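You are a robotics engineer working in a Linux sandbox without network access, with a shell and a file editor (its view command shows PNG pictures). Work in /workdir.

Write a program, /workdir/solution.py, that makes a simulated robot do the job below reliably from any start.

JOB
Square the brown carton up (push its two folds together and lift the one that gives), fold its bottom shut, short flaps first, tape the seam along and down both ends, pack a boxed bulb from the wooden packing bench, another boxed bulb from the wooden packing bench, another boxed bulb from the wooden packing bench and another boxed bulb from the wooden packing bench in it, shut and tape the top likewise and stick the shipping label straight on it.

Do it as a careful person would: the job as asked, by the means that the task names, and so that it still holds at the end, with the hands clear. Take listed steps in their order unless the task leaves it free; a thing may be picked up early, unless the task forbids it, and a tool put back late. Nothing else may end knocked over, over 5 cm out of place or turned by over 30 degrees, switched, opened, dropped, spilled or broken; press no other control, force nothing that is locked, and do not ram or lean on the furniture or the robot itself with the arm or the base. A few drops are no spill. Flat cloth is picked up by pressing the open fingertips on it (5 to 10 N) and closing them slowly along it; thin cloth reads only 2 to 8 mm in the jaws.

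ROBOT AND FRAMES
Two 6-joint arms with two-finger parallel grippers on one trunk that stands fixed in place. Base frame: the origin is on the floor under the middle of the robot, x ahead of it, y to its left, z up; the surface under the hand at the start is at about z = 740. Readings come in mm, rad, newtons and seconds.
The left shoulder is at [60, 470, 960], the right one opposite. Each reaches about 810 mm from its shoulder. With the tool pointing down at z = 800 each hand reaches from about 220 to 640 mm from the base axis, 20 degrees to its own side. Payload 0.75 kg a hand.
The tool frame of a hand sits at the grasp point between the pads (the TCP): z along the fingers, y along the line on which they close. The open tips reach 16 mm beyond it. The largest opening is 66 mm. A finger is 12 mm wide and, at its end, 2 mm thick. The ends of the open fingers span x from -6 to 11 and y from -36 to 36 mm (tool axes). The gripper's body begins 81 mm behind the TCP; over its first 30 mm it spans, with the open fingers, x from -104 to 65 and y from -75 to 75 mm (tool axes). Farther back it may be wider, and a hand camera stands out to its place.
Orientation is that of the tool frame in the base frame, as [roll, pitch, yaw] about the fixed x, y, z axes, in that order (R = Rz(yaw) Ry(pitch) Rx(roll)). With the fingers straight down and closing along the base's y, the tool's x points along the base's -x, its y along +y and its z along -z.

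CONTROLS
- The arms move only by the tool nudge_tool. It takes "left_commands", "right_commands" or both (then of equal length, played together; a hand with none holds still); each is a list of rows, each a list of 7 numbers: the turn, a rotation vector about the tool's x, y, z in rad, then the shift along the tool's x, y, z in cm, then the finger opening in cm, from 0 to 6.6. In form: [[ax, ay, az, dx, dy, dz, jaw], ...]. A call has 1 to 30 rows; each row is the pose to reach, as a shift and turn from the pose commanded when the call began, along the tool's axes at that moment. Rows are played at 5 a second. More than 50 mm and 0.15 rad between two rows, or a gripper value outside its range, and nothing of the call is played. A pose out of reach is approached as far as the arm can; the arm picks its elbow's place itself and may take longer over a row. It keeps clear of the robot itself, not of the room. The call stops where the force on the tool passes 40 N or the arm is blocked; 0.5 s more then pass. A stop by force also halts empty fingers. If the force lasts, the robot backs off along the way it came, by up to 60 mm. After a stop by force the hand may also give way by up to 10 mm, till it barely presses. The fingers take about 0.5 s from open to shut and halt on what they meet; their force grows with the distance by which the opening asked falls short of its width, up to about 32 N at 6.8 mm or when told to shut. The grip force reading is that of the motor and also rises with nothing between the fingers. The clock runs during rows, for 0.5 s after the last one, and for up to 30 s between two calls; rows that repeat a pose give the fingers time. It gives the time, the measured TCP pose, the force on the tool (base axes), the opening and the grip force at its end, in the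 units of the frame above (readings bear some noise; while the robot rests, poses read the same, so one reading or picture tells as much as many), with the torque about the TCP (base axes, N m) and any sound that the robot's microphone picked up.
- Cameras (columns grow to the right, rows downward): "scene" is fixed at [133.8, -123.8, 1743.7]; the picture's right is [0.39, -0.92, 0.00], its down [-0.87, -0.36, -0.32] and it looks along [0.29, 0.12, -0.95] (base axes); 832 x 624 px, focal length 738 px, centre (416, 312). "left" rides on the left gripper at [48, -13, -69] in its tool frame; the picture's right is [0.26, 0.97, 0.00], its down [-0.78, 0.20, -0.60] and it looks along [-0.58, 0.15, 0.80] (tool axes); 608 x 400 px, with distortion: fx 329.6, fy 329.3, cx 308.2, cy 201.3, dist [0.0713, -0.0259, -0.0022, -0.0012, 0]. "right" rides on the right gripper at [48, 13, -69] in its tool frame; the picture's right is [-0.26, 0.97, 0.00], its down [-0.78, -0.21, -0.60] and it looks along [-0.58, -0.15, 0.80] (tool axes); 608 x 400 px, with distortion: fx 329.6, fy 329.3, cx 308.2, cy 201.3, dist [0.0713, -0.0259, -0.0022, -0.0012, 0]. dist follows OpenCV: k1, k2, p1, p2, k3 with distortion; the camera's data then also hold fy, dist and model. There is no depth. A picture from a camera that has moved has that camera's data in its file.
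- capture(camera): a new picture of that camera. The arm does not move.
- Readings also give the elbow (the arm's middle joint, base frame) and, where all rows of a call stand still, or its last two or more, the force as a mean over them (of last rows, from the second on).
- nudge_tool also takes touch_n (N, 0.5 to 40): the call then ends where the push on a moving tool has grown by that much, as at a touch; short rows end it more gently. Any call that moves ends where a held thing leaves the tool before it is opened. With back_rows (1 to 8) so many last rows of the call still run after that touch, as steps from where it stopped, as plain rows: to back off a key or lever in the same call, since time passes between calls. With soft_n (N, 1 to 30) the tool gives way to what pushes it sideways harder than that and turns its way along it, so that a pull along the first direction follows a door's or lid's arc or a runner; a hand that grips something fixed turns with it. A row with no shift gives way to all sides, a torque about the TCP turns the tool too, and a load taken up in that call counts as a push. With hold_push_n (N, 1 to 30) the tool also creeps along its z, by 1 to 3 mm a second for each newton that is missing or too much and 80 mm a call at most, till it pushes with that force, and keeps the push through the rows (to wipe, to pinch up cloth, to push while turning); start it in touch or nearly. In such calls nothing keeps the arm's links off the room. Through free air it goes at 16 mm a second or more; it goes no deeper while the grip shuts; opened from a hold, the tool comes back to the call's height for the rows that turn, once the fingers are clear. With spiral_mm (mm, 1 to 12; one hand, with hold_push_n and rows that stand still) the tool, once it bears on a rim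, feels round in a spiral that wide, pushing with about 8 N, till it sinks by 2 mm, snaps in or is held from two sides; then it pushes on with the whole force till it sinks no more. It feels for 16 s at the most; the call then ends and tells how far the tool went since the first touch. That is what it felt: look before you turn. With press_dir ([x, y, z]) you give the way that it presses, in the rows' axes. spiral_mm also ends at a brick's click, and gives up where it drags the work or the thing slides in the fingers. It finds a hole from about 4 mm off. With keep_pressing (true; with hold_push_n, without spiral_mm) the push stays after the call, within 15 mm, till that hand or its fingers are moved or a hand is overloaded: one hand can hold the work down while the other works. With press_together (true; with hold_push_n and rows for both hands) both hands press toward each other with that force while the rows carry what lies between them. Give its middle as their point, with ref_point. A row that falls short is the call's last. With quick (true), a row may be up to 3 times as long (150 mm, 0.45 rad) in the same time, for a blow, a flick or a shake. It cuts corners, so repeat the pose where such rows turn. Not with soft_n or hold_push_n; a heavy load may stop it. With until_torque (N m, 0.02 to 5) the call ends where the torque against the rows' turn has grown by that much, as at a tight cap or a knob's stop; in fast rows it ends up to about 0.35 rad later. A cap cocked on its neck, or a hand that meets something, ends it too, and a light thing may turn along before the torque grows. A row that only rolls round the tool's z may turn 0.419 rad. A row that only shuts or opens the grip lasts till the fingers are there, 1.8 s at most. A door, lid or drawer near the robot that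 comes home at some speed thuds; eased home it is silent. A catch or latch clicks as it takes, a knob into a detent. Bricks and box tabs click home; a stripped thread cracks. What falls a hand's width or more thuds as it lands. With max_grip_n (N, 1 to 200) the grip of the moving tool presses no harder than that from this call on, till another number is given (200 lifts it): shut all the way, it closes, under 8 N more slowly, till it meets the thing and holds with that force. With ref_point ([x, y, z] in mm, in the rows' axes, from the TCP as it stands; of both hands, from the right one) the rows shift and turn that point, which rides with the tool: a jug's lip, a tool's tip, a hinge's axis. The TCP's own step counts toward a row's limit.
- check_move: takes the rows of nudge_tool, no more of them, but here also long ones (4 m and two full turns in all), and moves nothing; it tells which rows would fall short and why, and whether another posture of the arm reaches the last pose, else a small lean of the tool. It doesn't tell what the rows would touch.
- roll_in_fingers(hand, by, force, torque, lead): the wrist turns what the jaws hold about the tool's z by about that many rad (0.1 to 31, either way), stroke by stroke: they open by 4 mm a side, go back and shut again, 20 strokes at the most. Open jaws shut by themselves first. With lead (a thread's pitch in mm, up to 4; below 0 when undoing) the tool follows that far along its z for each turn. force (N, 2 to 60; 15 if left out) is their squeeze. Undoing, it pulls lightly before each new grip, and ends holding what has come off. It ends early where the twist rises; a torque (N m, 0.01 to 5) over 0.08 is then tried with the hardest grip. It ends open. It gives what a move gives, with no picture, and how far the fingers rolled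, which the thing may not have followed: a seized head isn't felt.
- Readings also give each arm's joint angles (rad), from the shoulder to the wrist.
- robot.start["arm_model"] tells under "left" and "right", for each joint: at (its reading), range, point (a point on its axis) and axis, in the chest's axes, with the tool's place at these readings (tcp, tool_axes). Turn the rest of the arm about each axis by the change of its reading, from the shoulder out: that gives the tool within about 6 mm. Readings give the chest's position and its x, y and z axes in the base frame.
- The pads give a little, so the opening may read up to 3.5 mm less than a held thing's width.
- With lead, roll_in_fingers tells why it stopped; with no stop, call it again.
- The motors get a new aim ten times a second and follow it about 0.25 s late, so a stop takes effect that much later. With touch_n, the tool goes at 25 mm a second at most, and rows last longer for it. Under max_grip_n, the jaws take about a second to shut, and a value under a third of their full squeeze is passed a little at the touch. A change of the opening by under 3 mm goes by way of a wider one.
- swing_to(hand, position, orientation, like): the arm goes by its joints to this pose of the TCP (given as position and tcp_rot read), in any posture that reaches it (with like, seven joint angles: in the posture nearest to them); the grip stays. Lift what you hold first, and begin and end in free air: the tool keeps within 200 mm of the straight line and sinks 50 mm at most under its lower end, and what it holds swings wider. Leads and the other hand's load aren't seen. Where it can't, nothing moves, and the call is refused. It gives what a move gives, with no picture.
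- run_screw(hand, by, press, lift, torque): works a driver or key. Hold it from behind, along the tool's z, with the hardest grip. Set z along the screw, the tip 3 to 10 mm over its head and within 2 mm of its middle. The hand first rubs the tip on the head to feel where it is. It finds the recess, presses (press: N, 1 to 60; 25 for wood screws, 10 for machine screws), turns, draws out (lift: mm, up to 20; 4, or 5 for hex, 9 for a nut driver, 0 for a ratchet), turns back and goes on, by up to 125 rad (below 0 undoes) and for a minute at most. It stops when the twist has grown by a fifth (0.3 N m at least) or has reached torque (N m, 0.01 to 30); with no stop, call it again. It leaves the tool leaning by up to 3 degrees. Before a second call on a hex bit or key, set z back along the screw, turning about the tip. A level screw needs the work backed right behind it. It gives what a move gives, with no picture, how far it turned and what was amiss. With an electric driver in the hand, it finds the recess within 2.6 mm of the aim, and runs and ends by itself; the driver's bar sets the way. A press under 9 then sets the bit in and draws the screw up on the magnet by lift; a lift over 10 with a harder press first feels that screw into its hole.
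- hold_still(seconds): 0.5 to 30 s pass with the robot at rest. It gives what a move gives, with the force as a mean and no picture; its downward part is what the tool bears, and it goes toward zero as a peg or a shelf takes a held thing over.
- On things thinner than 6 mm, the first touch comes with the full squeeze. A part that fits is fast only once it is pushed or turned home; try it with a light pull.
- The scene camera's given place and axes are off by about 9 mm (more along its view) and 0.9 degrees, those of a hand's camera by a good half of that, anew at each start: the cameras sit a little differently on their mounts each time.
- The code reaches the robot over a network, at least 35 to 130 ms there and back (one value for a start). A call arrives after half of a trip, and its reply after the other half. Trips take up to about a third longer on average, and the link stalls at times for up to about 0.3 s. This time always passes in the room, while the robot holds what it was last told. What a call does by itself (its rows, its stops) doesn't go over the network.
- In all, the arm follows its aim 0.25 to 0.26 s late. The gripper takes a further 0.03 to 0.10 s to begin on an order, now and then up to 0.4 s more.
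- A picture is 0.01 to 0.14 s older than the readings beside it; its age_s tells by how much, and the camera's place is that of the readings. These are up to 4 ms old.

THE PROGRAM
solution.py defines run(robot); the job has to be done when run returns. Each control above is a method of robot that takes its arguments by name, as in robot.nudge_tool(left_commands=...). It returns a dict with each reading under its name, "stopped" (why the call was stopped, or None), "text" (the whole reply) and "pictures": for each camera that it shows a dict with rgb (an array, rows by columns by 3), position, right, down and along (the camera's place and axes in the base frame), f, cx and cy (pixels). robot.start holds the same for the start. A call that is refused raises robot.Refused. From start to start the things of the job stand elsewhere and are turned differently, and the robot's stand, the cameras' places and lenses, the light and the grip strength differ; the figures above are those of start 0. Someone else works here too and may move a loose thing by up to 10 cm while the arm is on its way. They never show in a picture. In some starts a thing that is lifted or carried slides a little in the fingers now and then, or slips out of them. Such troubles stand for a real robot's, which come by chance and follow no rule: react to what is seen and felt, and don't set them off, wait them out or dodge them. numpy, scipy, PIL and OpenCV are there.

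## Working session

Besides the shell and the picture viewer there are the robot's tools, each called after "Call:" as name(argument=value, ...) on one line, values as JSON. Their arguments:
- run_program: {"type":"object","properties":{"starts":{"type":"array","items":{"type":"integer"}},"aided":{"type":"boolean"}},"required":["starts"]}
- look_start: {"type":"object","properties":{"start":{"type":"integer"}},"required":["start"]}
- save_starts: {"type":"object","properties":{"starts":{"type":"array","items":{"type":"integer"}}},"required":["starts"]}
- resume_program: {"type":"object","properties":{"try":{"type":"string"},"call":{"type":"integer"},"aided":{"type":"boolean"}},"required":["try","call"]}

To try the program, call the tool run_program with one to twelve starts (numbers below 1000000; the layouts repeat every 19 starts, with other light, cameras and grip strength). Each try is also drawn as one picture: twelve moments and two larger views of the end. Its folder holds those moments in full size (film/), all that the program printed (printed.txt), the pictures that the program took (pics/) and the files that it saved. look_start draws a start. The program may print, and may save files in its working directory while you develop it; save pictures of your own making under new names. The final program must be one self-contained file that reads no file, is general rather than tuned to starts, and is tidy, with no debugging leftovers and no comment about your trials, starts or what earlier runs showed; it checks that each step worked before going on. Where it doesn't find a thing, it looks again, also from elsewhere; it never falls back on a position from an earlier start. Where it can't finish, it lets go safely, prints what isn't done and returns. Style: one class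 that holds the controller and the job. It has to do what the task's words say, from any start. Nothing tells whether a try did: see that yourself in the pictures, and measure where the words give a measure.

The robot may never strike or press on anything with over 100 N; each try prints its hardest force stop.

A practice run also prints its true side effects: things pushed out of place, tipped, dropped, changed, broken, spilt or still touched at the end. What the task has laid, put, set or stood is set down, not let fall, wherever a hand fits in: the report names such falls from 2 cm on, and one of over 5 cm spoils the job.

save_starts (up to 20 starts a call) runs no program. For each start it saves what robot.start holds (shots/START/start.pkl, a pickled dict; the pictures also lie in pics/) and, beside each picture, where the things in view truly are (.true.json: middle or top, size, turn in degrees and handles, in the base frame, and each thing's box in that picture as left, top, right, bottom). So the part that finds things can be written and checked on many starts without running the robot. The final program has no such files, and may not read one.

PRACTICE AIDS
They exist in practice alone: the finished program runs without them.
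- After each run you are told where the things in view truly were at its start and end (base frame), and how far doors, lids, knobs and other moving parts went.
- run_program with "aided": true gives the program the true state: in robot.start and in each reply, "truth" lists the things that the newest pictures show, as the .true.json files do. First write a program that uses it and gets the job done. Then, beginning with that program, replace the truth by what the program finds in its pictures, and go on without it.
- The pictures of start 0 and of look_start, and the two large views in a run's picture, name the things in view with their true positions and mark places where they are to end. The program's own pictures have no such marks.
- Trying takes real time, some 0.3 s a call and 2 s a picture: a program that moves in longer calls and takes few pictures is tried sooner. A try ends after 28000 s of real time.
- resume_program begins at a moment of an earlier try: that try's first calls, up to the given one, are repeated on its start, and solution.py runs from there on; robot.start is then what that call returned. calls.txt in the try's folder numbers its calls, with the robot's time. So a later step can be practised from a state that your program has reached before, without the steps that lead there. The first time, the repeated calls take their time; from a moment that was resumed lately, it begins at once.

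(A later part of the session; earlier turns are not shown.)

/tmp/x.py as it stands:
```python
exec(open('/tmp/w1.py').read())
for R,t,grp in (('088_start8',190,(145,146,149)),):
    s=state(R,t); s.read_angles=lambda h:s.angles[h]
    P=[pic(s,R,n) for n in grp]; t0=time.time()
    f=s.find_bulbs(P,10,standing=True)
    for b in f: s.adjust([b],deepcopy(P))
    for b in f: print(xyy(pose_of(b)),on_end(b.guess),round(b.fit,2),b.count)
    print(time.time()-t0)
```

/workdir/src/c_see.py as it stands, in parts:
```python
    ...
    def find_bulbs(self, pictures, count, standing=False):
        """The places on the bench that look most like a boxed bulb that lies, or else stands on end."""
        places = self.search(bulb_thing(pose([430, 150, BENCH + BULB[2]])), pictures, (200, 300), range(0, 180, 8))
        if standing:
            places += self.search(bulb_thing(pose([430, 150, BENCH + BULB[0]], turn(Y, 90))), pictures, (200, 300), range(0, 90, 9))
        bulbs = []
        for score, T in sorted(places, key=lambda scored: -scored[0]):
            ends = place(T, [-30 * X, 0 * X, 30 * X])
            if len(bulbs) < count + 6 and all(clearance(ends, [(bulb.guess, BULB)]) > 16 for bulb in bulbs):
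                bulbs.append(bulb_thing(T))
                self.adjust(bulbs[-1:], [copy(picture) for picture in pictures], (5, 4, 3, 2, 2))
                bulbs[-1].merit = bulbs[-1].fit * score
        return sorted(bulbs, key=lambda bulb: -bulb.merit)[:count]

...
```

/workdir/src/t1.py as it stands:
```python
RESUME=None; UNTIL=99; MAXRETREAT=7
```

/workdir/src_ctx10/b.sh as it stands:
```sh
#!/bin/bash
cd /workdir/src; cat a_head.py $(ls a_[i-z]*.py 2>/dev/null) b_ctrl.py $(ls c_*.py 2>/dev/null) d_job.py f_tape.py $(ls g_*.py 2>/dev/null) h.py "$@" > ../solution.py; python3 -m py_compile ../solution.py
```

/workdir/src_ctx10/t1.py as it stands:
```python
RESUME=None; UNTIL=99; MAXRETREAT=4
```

```bash
cd /workdir/src; sed -i 's/bulbs\[-1\].merit = bulbs\[-1\].fit \* score/bulbs[-1].merit = bulbs[-1].fit ** 2 * score/' c_see.py; ./b.sh t1.py; python3 /tmp/x.py | head -5; cd ..; time OMP_NUM_THREADS=1 python3 dev/cal.py 088 085_start1 | grep fits
```

```text
088_start0 fits [98, 100, 100, 95, 96, 94, 94] bench [203.8 390.7  -0.1] blank [-2.   1.8 -0. ] label [-2.6  1.2 -0.1] 
088_start11 fits [98, 100, 80, 95, 97, 94, 95] bench [252.8 438.6  -0.1] blank [-2.7 -0.6  0.1] label [-2.7 -1.9 -0.5] 
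088_start13 fits [97, 100, 90, 96, 98, 94, 95] bench [254.3 438.8   0.3] blank [3.3 0.7 0.5] label [0.1 1.3 0.3] 
088_start15 fits [98, 100, 99, 96, 96, 94, 94] bench [199.  390.7   0.4] blank [-2.2  3.5  0.4] label [-5.1  3.9  0.4] 
088_start2 fits [98, 100, 95, 97, 94, 96, 97] bench [252.  339.8   0.1] blank [-1.8  1.   0.1] label [-3.1  0.3  0.1] 
088_start25 fits [97, 100, 79, 97, 95, 97, 96] bench [250.2 338.6  -0.3] blank [-8.3 -1.3 -0.4] label [-6.7 -2.9 -0.6] 
088_start4 fits [98, 100, 100, 98, 96, 94, 95] bench [198.4 396.    0.3] blank [-2.9  8.   0.5] label [-5.9  9.   0.4] 
088_start7 fits [99, 100, 96, 95, 92, 97, 96] bench [205.9 391.4  -0.6] blank [-5.7  0.1 -0.7] label [-2.8 -1.4 -1.1] 
088_start8 fits [97, 91, 85, 95, 95, 95, 94] bench [258.6 436.5  -0.7] blank [-4.1 -4.  -0.8] label [-0.9 -7.8 -0.5] 
088_start9 fits [98, 100, 96, 97, 97, 96, 98] bench [256.6 388.7   0.2] blank [4.  0.8 0.2] label [ 1.6  0.8 -0. ] 
085_start1 fits [99, 100, 100, 94, 95, 96, 92] bench [249.1 340.3   0.3] blank [-3.1  1.1  0.1] label [-5.3  2.5  0.7] 
085_start11 fits [98, 100, 80, 94, 97, 93, 95] bench [252.8 438.7  -0.1] blank [-2.8 -0.6  0.1] label [-2.7 -1.9 -0.5] 
085_start12 fits [97, 100, 82, 96, 97, 97, 96] bench [256.3 339.7  -0.3] blank [-1.   0.1 -0.2] label [-1.5 -0.8 -0.7] 
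085_start13 fits [97, 100, 90, 96, 99, 94, 95] bench [257.6 439.9   0. ] blank [3.3 0.6 0.5] label [-0.   1.2  0.3] 
085_start16 fits [93, 94, 95, 91, 89, 91, 94] bench [256.6 341.1   0.3] blank [4.4 3.4 0.5] label [0.9 4.4 0.6] Traceback (most recent call last):
  File "/tmp/x.py", line 6, in <module>
    for b in f: s.adjust([b],deepcopy(P))
                             ^^^^^^^^
NameError: name 'deepcopy' is not defined

real	2m23.318s
user	4m26.758s
sys	0m0.946s
```

Call:
run_program(starts=[19,20,22,24,26,29,30,31,33,34], aided=true)

```text
start 19: the program ran to its end; ended at 1774 s after 811 calls; force stops 0; side effects: none; picture: runs/091_start19/film.png
truly, at the start (base frame, mm): boxed bulb middle [303.0, 70.0, 764.0], turned 3.0 degrees; brown carton inside top [340.0, -140.0, 823.0], turned -90.0 degrees; boxed bulb middle [407.0, 20.0, 764.0], turned 178.0 degrees; boxed bulb middle [435.0, 164.0, 764.0], turned 5.0 degrees; boxed bulb middle [309.0, 165.0, 764.0], turned -4.0 degrees; shipping label middle [575.0, 115.0, 815.0], turned -90.0 degrees; brown carton left bottom flap middle [298.0, -100.0, 748.0], turned to 0.0 degrees (shut 90.0, open 0.0); brown carton front bottom flap middle [294.0, -140.0, 742.0], turned to 0.0 degrees (shut 90.0, open 0.0); brown carton left wall middle [390.0, -100.0, 748.0], turned to 2.0 degrees (shut 90.0, open 0.0); brown carton back bottom flap middle [294.0, -300.0, 751.0], turned to 0.0 degrees (shut 90.0, open 0.0); brown carton back wall middle [390.0, -300.0, 751.0], turned to 178.0 degrees (shut 90.0, open 0.0); brown carton left top flap middle [482.0, -100.0, 748.0], turned to 0.0 degrees (shut 90.0, open 0.0); brown carton front top flap middle [486.0, -140.0, 742.0], turned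 to 0.0 degrees (shut 90.0, open 0.0); brown carton back top flap middle [486.0, -300.0, 751.0], turned to 0.0 degrees (shut 90.0, open 0.0); carton leaflet middle [642.0, -190.0, 873.0], turned -90.0 degrees; label feeder middle [601.0, 115.0, 777.0], turned -90.0 degrees
truly, at the end (base frame, mm): brown carton middle [422.0, -150.0, 797.0], turned -44.0 degrees; shipping label middle [389.0, -184.0, 855.0], turned -134.0 degrees; red tape gun middle [439.0, -549.0, 769.0], turned 5.0 degrees; brown carton left top flap middle [307.0, -152.0, 849.0], turned to 90.0 degrees (shut 90.0, open 0.0); brown carton right top flap middle [423.0, -266.0, 849.0], turned to 90.0 degrees (shut 90.0, open 0.0); brown carton left wall middle [278.0, -124.0, 797.0], turned to 89.8 degrees (shut 90.0, open 0.0); brown carton back top flap middle [337.0, -239.0, 853.0], turned to 90.0 degrees (shut 90.0, open 0.0); brown carton front top flap middle [394.0, -179.0, 853.0], turned to 90.3 degrees (shut 90.0, open 0.0); brown carton back wall middle [308.0, -268.0, 797.0], turned to 90.2 degrees (shut 90.0, open 0.0); brown carton right wall middle [452.0, -294.0, 797.0], turned to 89.8 degrees (shut 90.0, open 0.0); label feeder middle [601.0, 115.0, 777.0], turned -90.0 degrees
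truly, parts that move: brown carton left bottom flap turns from 90 (shut) to 0 (open) degrees: 0 at the start, 0 to 96.5 on the way, 89.7 at the end; brown carton front bottom flap turns from 90 (shut) to 0 (open) degrees: 0 at the start, 0 to 90.3 on the way, 90 at the end; brown carton left wall turns from 90 (shut) to 0 (open) degrees: 2 at the start, 2 to 132.9 on the way, 89.8 at the end; brown carton back bottom flap turns from 90 (shut) to 0 (open) degrees: 0 at the start, 0 to 90.3 on the way, 90 at the end; brown carton back wall turns from 90 (shut) to 0 (open) degrees: 178 at the start, 47.1 to 178 on the way, 90.2 at the end; brown carton left top flap turns from 90 (shut) to 0 (open) degrees: 0 at the start, 0 to 96.8 on the way, 90 at the end; brown carton front top flap turns from 90 (shut) to 0 (open) degrees: 0 at the start, -42.2 to 90.3 on the way, 90.3 at the end; brown carton back top flap turns from 90 (shut) to 0 (open) degrees: 0 at the start, -38.3 to 90.3 on the way, 90 at the end
Trying to move the bulbs out of the way: the arm was stopped
Trying to tape the bottom: the pictures show that it did not work
Trying to put the tape gun back: the tape gun was not in its place

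start 20: the program ran to its end; ended at 1329 s after 602 calls; force stops 0; side effects: none; picture: runs/091_start20/film.png
truly, at the start (base frame, mm): brown carton middle [443.0, -228.0, 742.0], turned -88.0 degrees; boxed bulb middle [332.0, 89.0, 764.0], turned 18.0 degrees; brown carton inside top [394.0, -230.0, 823.0], turned -88.0 degrees; boxed bulb middle [450.0, 80.0, 764.0], turned -3.0 degrees; boxed bulb middle [504.0, -8.0, 764.0], turned 21.0 degrees; boxed bulb middle [377.0, -29.0, 764.0], turned 5.0 degrees; shipping label middle [641.0, 73.0, 815.0], turned -73.0 degrees; brown carton left bottom flap middle [349.0, -192.0, 748.0], turned to 0.0 degrees (shut 90.0, open 0.0); brown carton front bottom flap middle [347.0, -232.0, 742.0], turned to 0.0 degrees (shut 90.0, open 0.0); brown carton left wall middle [442.0, -188.0, 748.0], turned to 2.0 degrees (shut 90.0, open 0.0); brown carton back bottom flap middle [353.0, -392.0, 751.0], turned to 0.0 degrees (shut 90.0, open 0.0); brown carton left top flap middle [534.0, -185.0, 748.0], turned to 0.0 degrees (shut 90.0, open 0.0); brown carton back wall middle [449.0, -388.0, 751.0], turned to 178.0 degrees (shut 90.0, open 0.0); brown carton front top flap middle [540.0, -225.0, 742.0], turned to 0.0 degrees (shut 90.0, open 0.0); label feeder middle [666.0, 81.0, 777.0], turned -73.0 degrees; brown carton back top flap middle [545.0, -385.0, 751.0], turned to 0.0 degrees (shut 90.0, open 0.0)
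truly, at the end (base frame, mm): brown carton middle [445.0, -158.0, 797.0], turned -45.0 degrees; boxed bulb middle [466.0, -224.0, 771.0], turned 135.0 degrees; brown carton inside top [388.0, -216.0, 748.0], turned -45.0 degrees; shipping label middle [641.0, 73.0, 815.0], turned -73.0 degrees; brown carton back top flap middle [352.0, -252.0, 879.0], turned to 50.4 degrees (shut 90.0, open 0.0); brown carton back wall middle [330.0, -274.0, 797.0], turned to 90.1 degrees (shut 90.0, open 0.0); brown carton right top flap middle [446.0, -273.0, 851.0], turned to 87.2 degrees (shut 90.0, open 0.0); brown carton right wall middle [474.0, -302.0, 797.0], turned to 89.9 degrees (shut 90.0, open 0.0); brown carton front top flap middle [423.0, -180.0, 879.0], turned to 50.5 degrees (shut 90.0, open 0.0); brown carton left top flap middle [330.0, -159.0, 851.0], turned to 87.2 degrees (shut 90.0, open 0.0); brown carton back bottom flap middle [359.0, -245.0, 742.0], turned to 90.0 degrees (shut 90.0, open 0.0); brown carton right bottom flap middle [445.0, -273.0, 745.0], turned to 89.7 degrees (shut 90.0, open 0.0); brown carton left wall middle [301.0, -131.0, 797.0], turned to 89.9 degrees (shut 90.0, open 0.0); red tape gun middle [573.0, -543.0, 769.0], turned 104.0 degrees; brown carton front bottom flap middle [417.0, -187.0, 742.0], turned to 90.0 degrees (shut 90.0, open 0.0)
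truly, parts that move: brown carton left bottom flap turns from 90 (shut) to 0 (open) degrees: 0 at the start, 0 to 95.8 on the way, 89.7 at the end; brown carton front bottom flap turns from 90 (shut) to 0 (open) degrees: 0 at the start, 0 to 90.3 on the way, 90 at the end; brown carton left wall turns from 90 (shut) to 0 (open) degrees: 2 at the start, 2 to 133.2 on the way, 89.9 at the end; brown carton back bottom flap turns from 90 (shut) to 0 (open) degrees: 0 at the start, 0 to 90.3 on the way, 90 at the end; brown carton left top flap turns from 90 (shut) to 0 (open) degrees: 0 at the start, 0 to 95.9 on the way, 87.2 at the end; brown carton back wall turns from 90 (shut) to 0 (open) degrees: 178 at the start, 46.8 to 178 on the way, 90.1 at the end; brown carton front top flap turns from 90 (shut) to 0 (open) degrees: 0 at the start, -43.7 to 90.3 on the way, 50.5 at the end; brown carton back top flap turns from 90 (shut) to 0 (open) degrees: 0 at the start, -40.4 to 90.3 on the way, 50.4 at the end
Trying to move the bulbs out of the way: the bulb is not in the fingers
Trying to tape the bottom: the arm was stopped
Trying to tape the top: a pose is out of reach
Trying to tape the top: a pose is out of reach
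Trying to tape the top: a pose is out of reach
Trying to tape the top: a pose is out of reach
Trying to tape the top: a pose is out of reach

start 22: the program ran to its end; ended at 2294 s after 1041 calls; force stops 0; side effects: none; picture: runs/091_start22/film.png
truly, at the start (base frame, mm): brown carton middle [435.0, -98.0, 742.0], turned -97.0 degrees; boxed bulb middle [343.0, 114.0, 764.0], turned -3.0 degrees; brown carton inside top [386.0, -91.0, 823.0], turned -97.0 degrees; boxed bulb middle [484.0, 110.0, 764.0], turned -158.0 degrees; boxed bulb middle [476.0, 201.0, 764.0], turned 13.0 degrees; boxed bulb middle [337.0, 201.0, 764.0], turned 1.0 degrees; shipping label middle [662.0, 191.0, 815.0], turned -77.0 degrees; brown carton left bottom flap middle [349.0, -46.0, 748.0], turned to 0.0 degrees (shut 90.0, open 0.0); brown carton front bottom flap middle [340.0, -86.0, 742.0], turned to 0.0 degrees (shut 90.0, open 0.0); brown carton left wall middle [441.0, -58.0, 748.0], turned to 2.0 degrees (shut 90.0, open 0.0); brown carton back bottom flap middle [320.0, -244.0, 751.0], turned to 0.0 degrees (shut 90.0, open 0.0); brown carton back wall middle [415.0, -256.0, 751.0], turned to 178.0 degrees (shut 90.0, open 0.0); brown carton left top flap middle [532.0, -70.0, 748.0], turned to 0.0 degrees (shut 90.0, open 0.0); brown carton front top flap middle [531.0, -110.0, 742.0], turned to 0.0 degrees (shut 90.0, open 0.0); brown carton back top flap middle [511.0, -269.0, 751.0], turned to 0.0 degrees (shut 90.0, open 0.0); carton leaflet middle [692.0, -140.0, 873.0], turned -90.0 degrees
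truly, at the end (base frame, mm): brown carton middle [449.0, -151.0, 797.0], turned -44.0 degrees; shipping label middle [418.0, -183.0, 855.0], turned -134.0 degrees; brown carton left top flap middle [334.0, -154.0, 849.0], turned to 90.0 degrees (shut 90.0, open 0.0); brown carton right top flap middle [450.0, -266.0, 849.0], turned to 90.0 degrees (shut 90.0, open 0.0); brown carton left wall middle [305.0, -125.0, 797.0], turned to 89.8 degrees (shut 90.0, open 0.0); brown carton back top flap middle [364.0, -240.0, 853.0], turned to 90.0 degrees (shut 90.0, open 0.0); brown carton front top flap middle [421.0, -180.0, 853.0], turned to 90.3 degrees (shut 90.0, open 0.0); brown carton back wall middle [335.0, -269.0, 797.0], turned to 90.2 degrees (shut 90.0, open 0.0); brown carton right wall middle [480.0, -295.0, 797.0], turned to 89.8 degrees (shut 90.0, open 0.0); red tape gun middle [566.0, -507.0, 769.0], turned 2.0 degrees; label feeder middle [688.0, 196.0, 777.0], turned -77.0 degrees
truly, parts that move: brown carton left bottom flap turns from 90 (shut) to 0 (open) degrees: 0 at the start, 0 to 95.8 on the way, 89.7 at the end; brown carton front bottom flap turns from 90 (shut) to 0 (open) degrees: 0 at the start, 0 to 90.3 on the way, 90 at the end; brown carton left wall turns from 90 (shut) to 0 (open) degrees: 2 at the start, 2 to 133.3 on the way, 89.8 at the end; brown carton back bottom flap turns from 90 (shut) to 0 (open) degrees: 0 at the start, 0 to 90.3 on the way, 90 at the end; brown carton back wall turns from 90 (shut) to 0 (open) degrees: 178 at the start, 46.7 to 178 on the way, 90.2 at the end; brown carton left top flap turns from 90 (shut) to 0 (open) degrees: 0 at the start, 0 to 96.3 on the way, 90 at the end; brown carton front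 top flap turns from 90 (shut) to 0 (open) degrees: 0 at the start, -43.2 to 90.3 on the way, 90.3 at the end; brown carton back top flap turns from 90 (shut) to 0 (open) degrees: 0 at the start, -40 to 90.3 on the way, 90 at the end
Trying to tape the bottom: the pictures show that it did not work
Trying to tape the bottom: the pictures show that it did not work
Trying to tape the bottom: the pictures show that it did not work
Trying to tape the bottom: the pictures show that it did not work

start 24: the program ran to its end; ended at 1656 s after 747 calls; force stops 0; side effects: none; picture: runs/091_start24/film.png
truly, at the start (base frame, mm): brown carton middle [429.0, -100.0, 742.0], turned -107.0 degrees; boxed bulb middle [351.0, 260.0, 764.0], turned 4.0 degrees; brown carton inside top [382.0, -85.0, 823.0], turned -107.0 degrees; boxed bulb middle [476.0, 115.0, 764.0], turned -175.0 degrees; boxed bulb middle [342.0, 146.0, 764.0], turned 3.0 degrees; boxed bulb middle [512.0, 252.0, 764.0], turned -21.0 degrees; shipping label middle [642.0, 151.0, 815.0], turned -85.0 degrees; brown carton left bottom flap middle [352.0, -34.0, 748.0], turned to 0.0 degrees (shut 90.0, open 0.0); brown carton front bottom flap middle [337.0, -72.0, 742.0], turned to 0.0 degrees (shut 90.0, open 0.0); brown carton left wall middle [441.0, -61.0, 748.0], turned to 2.0 degrees (shut 90.0, open 0.0); brown carton back bottom flap middle [291.0, -225.0, 751.0], turned to 0.0 degrees (shut 90.0, open 0.0); brown carton back wall middle [383.0, -253.0, 751.0], turned to 178.0 degrees (shut 90.0, open 0.0); brown carton left top flap middle [529.0, -88.0, 748.0], turned to 0.0 degrees (shut 90.0, open 0.0); brown carton front top flap middle [521.0, -128.0, 742.0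], turned to 0.0 degrees (shut 90.0, open 0.0); brown carton back top flap middle [475.0, -281.0, 751.0], turned to 0.0 degrees (shut 90.0, open 0.0); label feeder middle [668.0, 153.0, 777.0], turned -85.0 degrees
truly, at the end (base frame, mm): brown carton middle [450.0, -147.0, 797.0], turned -43.0 degrees; shipping label middle [419.0, -179.0, 855.0], turned -133.0 degrees; brown carton left top flap middle [335.0, -151.0, 849.0], turned to 90.0 degrees (shut 90.0, open 0.0); brown carton left wall middle [305.0, -123.0, 797.0], turned to 90.2 degrees (shut 90.0, open 0.0); brown carton right top flap middle [453.0, -262.0, 849.0], turned to 90.0 degrees (shut 90.0, open 0.0); brown carton back top flap middle [365.0, -237.0, 853.0], turned to 90.0 degrees (shut 90.0, open 0.0); brown carton front top flap middle [422.0, -177.0, 853.0], turned to 90.3 degrees (shut 90.0, open 0.0); brown carton back wall middle [337.0, -266.0, 797.0], turned to 89.8 degrees (shut 90.0, open 0.0); brown carton right wall middle [482.0, -290.0, 797.0], turned to 90.2 degrees (shut 90.0, open 0.0); red tape gun middle [570.0, -449.0, 769.0], turned 9.0 degrees; label feeder middle [668.0, 153.0, 777.0], turned -85.0 degrees
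truly, parts that move: brown carton left bottom flap turns from 90 (shut) to 0 (open) degrees: 0 at the start, 0 to 96 on the way, 89.7 at the end; brown carton front bottom flap turns from 90 (shut) to 0 (open) degrees: 0 at the start, 0 to 90.3 on the way, 90 at the end; brown carton left wall turns from 90 (shut) to 0 (open) degrees: 2 at the start, 2 to 133.1 on the way, 90.2 at the end; brown carton back bottom flap turns from 90 (shut) to 0 (open) degrees: 0 at the start, 0 to 90.3 on the way, 90 at the end; brown carton back wall turns from 90 (shut) to 0 (open) degrees: 178 at the start, 46.9 to 178 on the way, 89.8 at the end; brown carton left top flap turns from 90 (shut) to 0 (open) degrees: 0 at the start, 0 to 96.5 on the way, 90 at the end; brown carton front top flap turns from 90 (shut) to 0 (open) degrees: 0 at the start, -43.1 to 90.3 on the way, 90.3 at the end; brown carton back top flap turns from 90 (shut) to 0 (open) degrees: 0 at the start, -39.7 to 90.3 on the way, 90 at the end
Trying to tape the bottom: the pictures show that it did not work

start 26: the program ran to its end; ended at 1019 s after 491 calls; force stops 2, the hardest at 44 N; side effects: none; picture: runs/091_start26/film.png
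truly, at the start (base frame, mm): brown carton middle [390.0, -126.0, 742.0], turned -103.0 degrees; boxed bulb middle [315.0, 192.0, 764.0], turned -4.0 degrees; brown carton inside top [342.0, -116.0, 823.0], turned -103.0 degrees; boxed bulb middle [428.0, 75.0, 764.0], turned -78.0 degrees; boxed bulb middle [317.0, 74.0, 764.0], turned -12.0 degrees; boxed bulb middle [434.0, 202.0, 764.0], turned 3.0 degrees; shipping label middle [562.0, 112.0, 815.0], turned -93.0 degrees; brown carton left bottom flap middle [309.0, -67.0, 748.0], turned to 0.0 degrees (shut 90.0, open 0.0); brown carton front bottom flap middle [296.0, -105.0, 742.0], turned to 0.0 degrees (shut 90.0, open 0.0); brown carton left wall middle [399.0, -87.0, 748.0], turned to 2.0 degrees (shut 90.0, open 0.0); brown carton back bottom flap middle [261.0, -261.0, 751.0], turned to 0.0 degrees (shut 90.0, open 0.0); brown carton back wall middle [355.0, -282.0, 751.0], turned to 178.0 degrees (shut 90.0, open 0.0); brown carton left top flap middle [489.0, -108.0, 748.0], turned to 0.0 degrees (shut 90.0, open 0.0); brown carton front top flap middle [484.0, -148.0, 742.0], turned to 0.0 degrees (shut 90.0, open 0.0); brown carton back top flap middle [449.0, -304.0, 751.0], turned to 0.0 degrees (shut 90.0, open 0.0); carton leaflet middle [647.0, -188.0, 873.0], turned -90.0 degrees
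truly, at the end (base frame, mm): brown carton middle [295.0, -597.0, 876.0], turned -42.0 degrees; boxed bulb middle [273.0, 342.0, 764.0], turned 91.0 degrees; boxed bulb middle [346.0, 342.0, 764.0], turned 91.0 degrees; boxed bulb middle [418.0, 340.0, 764.0], turned -90.0 degrees; boxed bulb middle [492.0, 345.0, 764.0], turned 91.0 degrees; shipping label middle [562.0, 112.0, 815.0], turned -93.0 degrees; brown carton left bottom flap middle [290.0, -482.0, 930.0], turned to 87.1 degrees (shut 90.0, open 0.0); brown carton back bottom flap middle [384.0, -499.0, 958.0], turned to 51.0 degrees (shut 90.0, open 0.0); brown carton left wall middle [260.0, -454.0, 876.0], turned to 89.8 degrees (shut 90.0, open 0.0); brown carton front bottom flap middle [315.0, -575.0, 960.0], turned to 47.7 degrees (shut 90.0, open 0.0); brown carton back wall middle [405.0, -476.0, 876.0], turned to 90.2 degrees (shut 90.0, open 0.0); brown carton right bottom flap middle [410.0, -591.0, 930.0], turned to 87.3 degrees (shut 90.0, open 0.0); brown carton left top flap middle [260.0, -455.0, 784.0], turned to 0.2 degrees (shut 90.0, open 0.0); brown carton back top flap middle [405.0, -475.0, 780.0], turned to -0.7 degrees (shut 90.0, open 0.0); red tape gun middle [430.0, -435.0, 767.0], turned 132.0 degrees; brown carton right wall middle [440.0, -618.0, 876.0], turned to 89.8 degrees (shut 90.0, open 0.0)
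truly, parts that move: brown carton left bottom flap turns from 90 (shut) to 0 (open) degrees: 0 at the start, 0 to 96.3 on the way, 87.1 at the end; brown carton front bottom flap turns from 90 (shut) to 0 (open) degrees: 0 at the start, 0 to 90.3 on the way, 47.7 at the end; brown carton left wall turns from 90 (shut) to 0 (open) degrees: 2 at the start, 2 to 133.1 on the way, 89.8 at the end; brown carton back bottom flap turns from 90 (shut) to 0 (open) degrees: 0 at the start, 0 to 90.3 on the way, 51 at the end; brown carton back wall turns from 90 (shut) to 0 (open) degrees: 178 at the start, 46.9 to 178 on the way, 90.2 at the end; brown carton left top flap turns from 90 (shut) to 0 (open) degrees: 0 at the start, 0 to 0.2 on the way, 0.2 at the end; brown carton front top flap turns from 90 (shut) to 0 (open) degrees: 0 at the start, -0.2 to 2.6 on the way, 1.5 at the end; brown carton back top flap turns from 90 (shut) to 0 (open) degrees: 0 at the start, -1 to 1.4 on the way, -0.7 at the end
Trying to square the carton up: the arm was stopped
Trying to square the carton up: the arm was stopped
Trying to tape the bottom: the tape gun is not to be seen in the fingers
Trying to tape the bottom: the arm was stopped
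Trying to tape the bottom: a pose is out of reach
Trying to tape the bottom: a pose is out of reach
Trying to tape the bottom: a pose is out of reach

start 29: the program ran to its end; ended at 868 s after 410 calls; force stops 0; side effects: none; picture: runs/091_start29/film.png
truly, at the start (base frame, mm): brown carton middle [390.0, -40.0, 742.0], turned -90.0 degrees; boxed bulb middle [467.0, 173.0, 764.0], turned 148.0 degrees; brown carton inside top [340.0, -40.0, 823.0], turned -90.0 degrees; boxed bulb middle [309.0, 265.0, 764.0], turned -4.0 degrees; boxed bulb middle [435.0, 264.0, 764.0], turned 5.0 degrees; boxed bulb middle [303.0, 170.0, 764.0], turned 3.0 degrees; shipping label middle [575.0, 215.0, 815.0], turned -90.0 degrees; brown carton left bottom flap middle [298.0, 0.0, 748.0], turned to 0.0 degrees (shut 90.0, open 0.0); brown carton front bottom flap middle [294.0, -40.0, 742.0], turned to 0.0 degrees (shut 90.0, open 0.0); brown carton left wall middle [390.0, 0.0, 748.0], turned to 2.0 degrees (shut 90.0, open 0.0); brown carton back bottom flap middle [294.0, -200.0, 751.0], turned to 0.0 degrees (shut 90.0, open 0.0); brown carton back wall middle [390.0, -200.0, 751.0], turned to 178.0 degrees (shut 90.0, open 0.0); brown carton left top flap middle [482.0, 0.0, 748.0], turned to 0.0 degrees (shut 90.0, open 0.0); brown carton front top flap middle [486.0, -40.0, 742.0], turned to 0.0 degrees (shut 90.0, open 0.0); label feeder middle [601.0, 215.0, 777.0], turned -90.0 degrees; brown carton back top flap middle [486.0, -200.0, 751.0], turned to 0.0 degrees (shut 90.0, open 0.0)
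truly, at the end (base frame, mm): brown carton middle [307.0, -273.0, 876.0], turned -44.0 degrees; boxed bulb middle [274.0, 382.0, 764.0], turned 91.0 degrees; brown carton inside top [363.0, -214.0, 926.0], turned -44.0 degrees; boxed bulb middle [348.0, 376.0, 764.0], turned -89.0 degrees; boxed bulb middle [421.0, 381.0, 764.0], turned -89.0 degrees; boxed bulb middle [495.0, 380.0, 764.0], turned 90.0 degrees; shipping label middle [575.0, 215.0, 815.0], turned -90.0 degrees; brown carton front bottom flap middle [335.0, -244.0, 932.0], turned to 89.8 degrees (shut 90.0, open 0.0); brown carton right bottom flap middle [422.0, -270.0, 928.0], turned to 89.7 degrees (shut 90.0, open 0.0); brown carton right wall middle [452.0, -298.0, 876.0], turned to 89.9 degrees (shut 90.0, open 0.0); brown carton back bottom flap middle [392.0, -184.0, 932.0], turned to 89.8 degrees (shut 90.0, open 0.0); brown carton front top flap middle [307.0, -273.0, 780.0], turned to -0.5 degrees (shut 90.0, open 0.0); brown carton left bottom flap middle [305.0, -158.0, 928.0], turned to 89.7 degrees (shut 90.0, open 0.0); brown carton right top flap middle [452.0, -298.0, 784.0], turned to 0.0 degrees (shut 90.0, open 0.0); brown carton back wall middle [420.0, -155.0, 876.0], turned to 90.1 degrees (shut 90.0, open 0.0); brown carton left wall middle [275.0, -130.0, 876.0], turned to 89.9 degrees (shut 90.0, open 0.0)
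truly, parts that move: brown carton left bottom flap turns from 90 (shut) to 0 (open) degrees: 0 at the start, 0 to 96.5 on the way, 89.7 at the end; brown carton front bottom flap turns from 90 (shut) to 0 (open) degrees: 0 at the start, 0 to 90.3 on the way, 89.8 at the end; brown carton left wall turns from 90 (shut) to 0 (open) degrees: 2 at the start, 2 to 132.9 on the way, 89.9 at the end; brown carton back bottom flap turns from 90 (shut) to 0 (open) degrees: 0 at the start, 0 to 90.3 on the way, 89.8 at the end; brown carton back wall turns from 90 (shut) to 0 (open) degrees: 178 at the start, 47.1 to 178 on the way, 90.1 at the end; brown carton left top flap turns from 90 (shut) to 0 (open) degrees: 0 at the start, 0 to 0 on the way, -0 at the end; brown carton front top flap turns from 90 (shut) to 0 (open) degrees: 0 at the start, -1.1 to 3.5 on the way, -0.5 at the end; brown carton back top flap turns from 90 (shut) to 0 (open) degrees: 0 at the start, -1.1 to 1.8 on the way, 1.8 at the end
Trying to move the bulbs out of the way: the arm was stopped
Trying to tape the bottom: the arm was stopped
Trying to tape the bottom: the pictures show that it did not work
Trying to tape the bottom: the tape gun is out of reach
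Trying to tape the bottom: the tape gun is out of reach
Trying to tape the bottom: the tape gun is out of reach

start 30: the program ran to its end; ended at 647 s after 335 calls; force stops 0; side effects: none; picture: runs/091_start30/film.png
truly, at the start (base frame, mm): boxed bulb middle [540.0, 179.0, 764.0], turned -13.0 degrees; brown carton inside top [316.0, -136.0, 823.0], turned -74.0 degrees; boxed bulb middle [335.0, 136.0, 764.0], turned 0.0 degrees; boxed bulb middle [330.0, 241.0, 764.0], turned 13.0 degrees; boxed bulb middle [494.0, 77.0, 764.0], turned 58.0 degrees; shipping label middle [645.0, 216.0, 815.0], turned -98.0 degrees; brown carton left wall middle [353.0, -84.0, 748.0], turned to 2.0 degrees (shut 90.0, open 0.0); brown carton left bottom flap middle [264.0, -110.0, 748.0], turned to 0.0 degrees (shut 90.0, open 0.0); brown carton left top flap middle [441.0, -58.0, 748.0], turned to 0.0 degrees (shut 90.0, open 0.0); brown carton front bottom flap middle [272.0, -150.0, 742.0], turned to 0.0 degrees (shut 90.0, open 0.0); brown carton front top flap middle [456.0, -95.0, 742.0], turned to 0.0 degrees (shut 90.0, open 0.0); brown carton back wall middle [409.0, -276.0, 751.0], turned to 178.0 degrees (shut 90.0, open 0.0); brown carton back bottom flap middle [317.0, -303.0, 751.0], turned to 0.0 degrees (shut 90.0, open 0.0); brown carton back top flap middle [502.0, -248.0, 751.0], turned to 0.0 degrees (shut 90.0, open 0.0); label feeder middle [671.0, 212.0, 777.0], turned -98.0 degrees; brown carton right wall middle [421.0, -314.0, 745.0], turned to 2.0 degrees (shut 90.0, open 0.0)
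truly, at the end (base frame, mm): brown carton middle [364.0, -122.0, 742.0], turned -74.0 degrees; boxed bulb middle [540.0, 179.0, 764.0], turned -13.0 degrees; brown carton inside top [316.0, -136.0, 823.0], turned -74.0 degrees; boxed bulb middle [335.0, 136.0, 764.0], turned 0.0 degrees; boxed bulb middle [330.0, 241.0, 764.0], turned 13.0 degrees; boxed bulb middle [494.0, 77.0, 764.0], turned 58.0 degrees; shipping label middle [645.0, 216.0, 815.0], turned -98.0 degrees; brown carton right bottom flap middle [332.0, -340.0, 745.0], turned to -0.0 degrees (shut 90.0, open 0.0); brown carton back bottom flap middle [317.0, -303.0, 751.0], turned to 0.0 degrees (shut 90.0, open 0.0); brown carton right wall middle [421.0, -314.0, 745.0], turned to 2.0 degrees (shut 90.0, open 0.0); brown carton back wall middle [409.0, -276.0, 751.0], turned to 178.0 degrees (shut 90.0, open 0.0); red tape gun middle [500.0, -535.0, 769.0], turned 22.0 degrees; brown carton right top flap middle [509.0, -288.0, 745.0], turned to -0.0 degrees (shut 90.0, open 0.0); brown carton back top flap middle [502.0, -248.0, 751.0], turned to 0.0 degrees (shut 90.0, open 0.0); brown carton front bottom flap middle [272.0, -150.0, 742.0], turned to 0.0 degrees (shut 90.0, open 0.0); brown carton left bottom flap middle [264.0, -110.0, 748.0], turned to 0.0 degrees (shut 90.0, open 0.0)
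truly, parts that move: brown carton left wall turns from 90 (shut) to 0 (open) degrees: 2 at the start, 2 to 2 on the way, 2 at the end; brown carton left bottom flap turns from 90 (shut) to 0 (open) degrees: 0 at the start, 0 to 0 on the way, 0 at the end; brown carton left top flap turns from 90 (shut) to 0 (open) degrees: 0 at the start, 0 to 0 on the way, 0 at the end; brown carton front bottom flap turns from 90 (shut) to 0 (open) degrees: 0 at the start, 0 to 0 on the way, 0 at the end; brown carton front top flap turns from 90 (shut) to 0 (open) degrees: 0 at the start, 0 to 0 on the way, 0 at the end; brown carton back wall turns from 90 (shut) to 0 (open) degrees: 178 at the start, 178 to 178 on the way, 178 at the end; brown carton back bottom flap turns from 90 (shut) to 0 (open) degrees: 0 at the start, 0 to 0 on the way, 0 at the end; brown carton back top flap turns from 90 (shut) to 0 (open) degrees: 0 at the start, 0 to 0 on the way, 0 at the end
Trying to find the things: the pictures do not agree
Trying to find the things: the pictures do not agree
Trying to find the things: the pictures do not agree
Trying to find the things: the pictures do not agree
Trying to find the things: the pictures do not agree

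start 31: the program ran to its end; ended at 1571 s after 719 calls; force stops 0; side effects: none; picture: runs/091_start31/film.png
truly, at the start (base frame, mm): brown carton middle [361.0, -160.0, 742.0], turned -74.0 degrees; boxed bulb middle [532.0, 24.0, 764.0], turned -5.0 degrees; brown carton inside top [313.0, -174.0, 823.0], turned -74.0 degrees; boxed bulb middle [382.0, 34.0, 764.0], turned -2.0 degrees; boxed bulb middle [364.0, 146.0, 764.0], turned -30.0 degrees; boxed bulb middle [488.0, 128.0, 764.0], turned 17.0 degrees; shipping label middle [629.0, 134.0, 815.0], turned -91.0 degrees; brown carton left wall middle [349.0, -121.0, 748.0], turned to 2.0 degrees (shut 90.0, open 0.0); brown carton back wall middle [406.0, -313.0, 751.0], turned to 178.0 degrees (shut 90.0, open 0.0); brown carton front bottom flap middle [268.0, -187.0, 742.0], turned to 0.0 degrees (shut 90.0, open 0.0); brown carton left bottom flap middle [261.0, -147.0, 748.0], turned to 0.0 degrees (shut 90.0, open 0.0); brown carton front top flap middle [453.0, -133.0, 742.0], turned to 0.0 degrees (shut 90.0, open 0.0); brown carton left top flap middle [438.0, -95.0, 748.0], turned to 0.0 degrees (shut 90.0, open 0.0); brown carton back bottom flap middle [313.0, -340.0, 751.0], turned to 0.0 degrees (shut 90.0, open 0.0); brown carton back top flap middle [498.0, -286.0, 751.0], turned to 0.0 degrees (shut 90.0, open 0.0); carton leaflet middle [692.0, -240.0, 873.0], turned -90.0 degrees
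truly, at the end (base frame, mm): brown carton middle [450.0, -153.0, 797.0], turned -44.0 degrees; shipping label middle [417.0, -185.0, 855.0], turned -134.0 degrees; brown carton left top flap middle [335.0, -154.0, 849.0], turned to 90.0 degrees (shut 90.0, open 0.0); brown carton left wall middle [306.0, -126.0, 797.0], turned to 89.9 degrees (shut 90.0, open 0.0); brown carton right top flap middle [451.0, -268.0, 849.0], turned to 90.0 degrees (shut 90.0, open 0.0); brown carton back top flap middle [364.0, -240.0, 853.0], turned to 90.1 degrees (shut 90.0, open 0.0); brown carton front top flap middle [422.0, -182.0, 853.0], turned to 90.3 degrees (shut 90.0, open 0.0); brown carton back wall middle [336.0, -269.0, 797.0], turned to 90.1 degrees (shut 90.0, open 0.0); brown carton right wall middle [480.0, -296.0, 797.0], turned to 89.9 degrees (shut 90.0, open 0.0); red tape gun middle [545.0, -635.0, 769.0], turned -5.0 degrees; label feeder middle [655.0, 134.0, 777.0], turned -91.0 degrees
truly, parts that move: brown carton left wall turns from 90 (shut) to 0 (open) degrees: 2 at the start, 2 to 133 on the way, 89.9 at the end; brown carton back wall turns from 90 (shut) to 0 (open) degrees: 178 at the start, 47 to 178 on the way, 90.1 at the end; brown carton front bottom flap turns from 90 (shut) to 0 (open) degrees: 0 at the start, 0 to 90.3 on the way, 90 at the end; brown carton left bottom flap turns from 90 (shut) to 0 (open) degrees: 0 at the start, 0 to 96.2 on the way, 89.7 at the end; brown carton front top flap turns from 90 (shut) to 0 (open) degrees: 0 at the start, -41.3 to 90.3 on the way, 90.3 at the end; brown carton left top flap turns from 90 (shut) to 0 (open) degrees: 0 at the start, 0 to 96.3 on the way, 90 at the end; brown carton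 back bottom flap turns from 90 (shut) to 0 (open) degrees: 0 at the start, 0 to 90.3 on the way, 90 at the end; brown carton back top flap turns from 90 (shut) to 0 (open) degrees: 0 at the start, -42.2 to 90.3 on the way, 90.1 at the end
Trying to pack bulb 2: the arm was stopped
Trying to put the tape gun back: the tape gun was not in its place

start 33: the program ran to its end; ended at 1593 s after 742 calls; force stops 0; side effects: none; picture: runs/091_start33/film.png
truly, at the start (base frame, mm): brown carton middle [440.0, -90.0, 742.0], turned -90.0 degrees; boxed bulb middle [353.0, 120.0, 764.0], turned 3.0 degrees; brown carton inside top [390.0, -90.0, 823.0], turned -90.0 degrees; boxed bulb middle [536.0, 111.0, 764.0], turned -102.0 degrees; boxed bulb middle [485.0, 214.0, 764.0], turned 5.0 degrees; boxed bulb middle [359.0, 215.0, 764.0], turned -4.0 degrees; shipping label middle [625.0, 165.0, 815.0], turned -90.0 degrees; brown carton left bottom flap middle [348.0, -50.0, 748.0], turned to 0.0 degrees (shut 90.0, open 0.0); brown carton front bottom flap middle [344.0, -90.0, 742.0], turned to 0.0 degrees (shut 90.0, open 0.0); brown carton left wall middle [440.0, -50.0, 748.0], turned to 2.0 degrees (shut 90.0, open 0.0); brown carton back bottom flap middle [344.0, -250.0, 751.0], turned to 0.0 degrees (shut 90.0, open 0.0); brown carton back wall middle [440.0, -250.0, 751.0], turned to 178.0 degrees (shut 90.0, open 0.0); brown carton left top flap middle [532.0, -50.0, 748.0], turned to 0.0 degrees (shut 90.0, open 0.0); brown carton front top flap middle [536.0, -90.0, 742.0], turned to 0.0 degrees (shut 90.0, open 0.0); brown carton back top flap middle [536.0, -250.0, 751.0], turned to 0.0 degrees (shut 90.0, open 0.0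); carton leaflet middle [692.0, -140.0, 873.0], turned -90.0 degrees
truly, at the end (base frame, mm): brown carton middle [448.0, -150.0, 797.0], turned -44.0 degrees; shipping label middle [634.0, 165.0, 833.0], turned -90.0 degrees; brown carton back top flap middle [363.0, -239.0, 853.0], turned to 90.1 degrees (shut 90.0, open 0.0); brown carton back wall middle [334.0, -268.0, 797.0], turned to 90.2 degrees (shut 90.0, open 0.0); brown carton right top flap middle [449.0, -266.0, 849.0], turned to 90.0 degrees (shut 90.0, open 0.0); brown carton right wall middle [478.0, -294.0, 797.0], turned to 89.8 degrees (shut 90.0, open 0.0); brown carton front top flap middle [420.0, -179.0, 853.0], turned to 90.3 degrees (shut 90.0, open 0.0); brown carton left top flap middle [333.0, -152.0, 849.0], turned to 90.0 degrees (shut 90.0, open 0.0); red tape gun middle [475.0, -505.0, 769.0], turned -1.0 degrees; brown carton left wall middle [304.0, -124.0, 797.0], turned to 89.8 degrees (shut 90.0, open 0.0)
truly, parts that move: brown carton left bottom flap turns from 90 (shut) to 0 (open) degrees: 0 at the start, 0 to 96.1 on the way, 89.7 at the end; brown carton front bottom flap turns from 90 (shut) to 0 (open) degrees: 0 at the start, 0 to 90.3 on the way, 90 at the end; brown carton left wall turns from 90 (shut) to 0 (open) degrees: 2 at the start, 2 to 132.5 on the way, 89.8 at the end; brown carton back bottom flap turns from 90 (shut) to 0 (open) degrees: 0 at the start, 0 to 90.3 on the way, 90 at the end; brown carton back wall turns from 90 (shut) to 0 (open) degrees: 178 at the start, 47.5 to 178 on the way, 90.2 at the end; brown carton left top flap turns from 90 (shut) to 0 (open) degrees: 0 at the start, 0 to 96.2 on the way, 90 at the end; brown carton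 front top flap turns from 90 (shut) to 0 (open) degrees: 0 at the start, -43.7 to 90.3 on the way, 90.3 at the end; brown carton back top flap turns from 90 (shut) to 0 (open) degrees: 0 at the start, -41.3 to 90.3 on the way, 90.1 at the end
Trying to put the tape gun back: the tape gun was not in its place
Trying to stick the label on: it is not where it was
Trying to stick the label on: it is not where it was
Trying to stick the label on: it is not where it was
Trying to stick the label on: it is not where it was
Trying to stick the label on: it is not where it was

start 34: the program ran to its end; ended at 1027 s after 452 calls; force stops 0; side effects: none; picture: runs/091_start34/film.png
truly, at the start (base frame, mm): brown carton middle [390.0, -140.0, 742.0], turned -90.0 degrees; boxed bulb middle [435.0, 164.0, 764.0], turned 5.0 degrees; brown carton inside top [340.0, -140.0, 823.0], turned -90.0 degrees; boxed bulb middle [450.0, 67.0, 764.0], turned -64.0 degrees; boxed bulb middle [309.0, 165.0, 764.0], turned -4.0 degrees; boxed bulb middle [303.0, 70.0, 764.0], turned 3.0 degrees; shipping label middle [575.0, 115.0, 815.0], turned -90.0 degrees; brown carton left bottom flap middle [298.0, -100.0, 748.0], turned to 0.0 degrees (shut 90.0, open 0.0); brown carton left wall middle [390.0, -100.0, 748.0], turned to 2.0 degrees (shut 90.0, open 0.0); brown carton front bottom flap middle [294.0, -140.0, 742.0], turned to 0.0 degrees (shut 90.0, open 0.0); brown carton left top flap middle [482.0, -100.0, 748.0], turned to 0.0 degrees (shut 90.0, open 0.0); brown carton front top flap middle [486.0, -140.0, 742.0], turned to 0.0 degrees (shut 90.0, open 0.0); brown carton back bottom flap middle [294.0, -300.0, 751.0], turned to 0.0 degrees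 (shut 90.0, open 0.0); brown carton back wall middle [390.0, -300.0, 751.0], turned to 178.0 degrees (shut 90.0, open 0.0); brown carton back top flap middle [486.0, -300.0, 751.0], turned to 0.0 degrees (shut 90.0, open 0.0); carton leaflet middle [642.0, -190.0, 873.0], turned -90.0 degrees
truly, at the end (base frame, mm): brown carton middle [297.0, -266.0, 876.0], turned -45.0 degrees; boxed bulb middle [278.0, 342.0, 764.0], turned 90.0 degrees; brown carton inside top [354.0, -208.0, 926.0], turned -45.0 degrees; boxed bulb middle [352.0, 338.0, 764.0], turned -91.0 degrees; boxed bulb middle [425.0, 342.0, 764.0], turned 90.0 degrees; boxed bulb middle [498.0, 337.0, 764.0], turned -93.0 degrees; shipping label middle [575.0, 115.0, 815.0], turned -90.0 degrees; brown carton front bottom flap middle [319.0, -244.0, 959.0], turned to 49.6 degrees (shut 90.0, open 0.0); brown carton right bottom flap middle [412.0, -265.0, 930.0], turned to 87.1 degrees (shut 90.0, open 0.0); brown carton back bottom flap middle [390.0, -172.0, 959.0], turned to 49.5 degrees (shut 90.0, open 0.0); brown carton front top flap middle [297.0, -265.0, 780.0], turned to 1.4 degrees (shut 90.0, open 0.0); red tape gun middle [424.0, -598.0, 789.0], turned 119.0 degrees; brown carton left bottom flap middle [297.0, -151.0, 930.0], turned to 87.1 degrees (shut 90.0, open 0.0); brown carton right top flap middle [441.0, -294.0, 784.0], turned to -0.0 degrees (shut 90.0, open 0.0); brown carton back wall middle [412.0, -150.0, 876.0], turned to 90.1 degrees (shut 90.0, open 0.0); brown carton left wall middle [268.0, -122.0, 876.0], turned to 89.9 degrees (shut 90.0, open 0.0)
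truly, parts that move: brown carton left bottom flap turns from 90 (shut) to 0 (open) degrees: 0 at the start, 0 to 96.1 on the way, 87.1 at the end; brown carton left wall turns from 90 (shut) to 0 (open) degrees: 2 at the start, 2 to 132.4 on the way, 89.9 at the end; brown carton front bottom flap turns from 90 (shut) to 0 (open) degrees: 0 at the start, 0 to 90.3 on the way, 49.6 at the end; brown carton left top flap turns from 90 (shut) to 0 (open) degrees: 0 at the start, 0 to 0 on the way, 0 at the end; brown carton front top flap turns from 90 (shut) to 0 (open) degrees: 0 at the start, 0 to 1.6 on the way, 1.4 at the end; brown carton back bottom flap turns from 90 (shut) to 0 (open) degrees: 0 at the start, 0 to 90.3 on the way, 49.5 at the end; brown carton back wall turns from 90 (shut) to 0 (open) degrees: 178 at the start, 47.6 to 178 on the way, 90.1 at the end; brown carton back top flap turns from 90 (shut) to 0 (open) degrees: 0 at the start, -1.2 to 0.5 on the way, -1.2 at the end
Trying to tape the bottom: the tape gun sits badly in the fingers
Trying to tape the bottom: the arm was stopped
Trying to tape the bottom: the tape gun is not to be seen
Trying to tape the bottom: the tape gun is not to be seen
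Trying to tape the bottom: the tape gun is not to be seen
```

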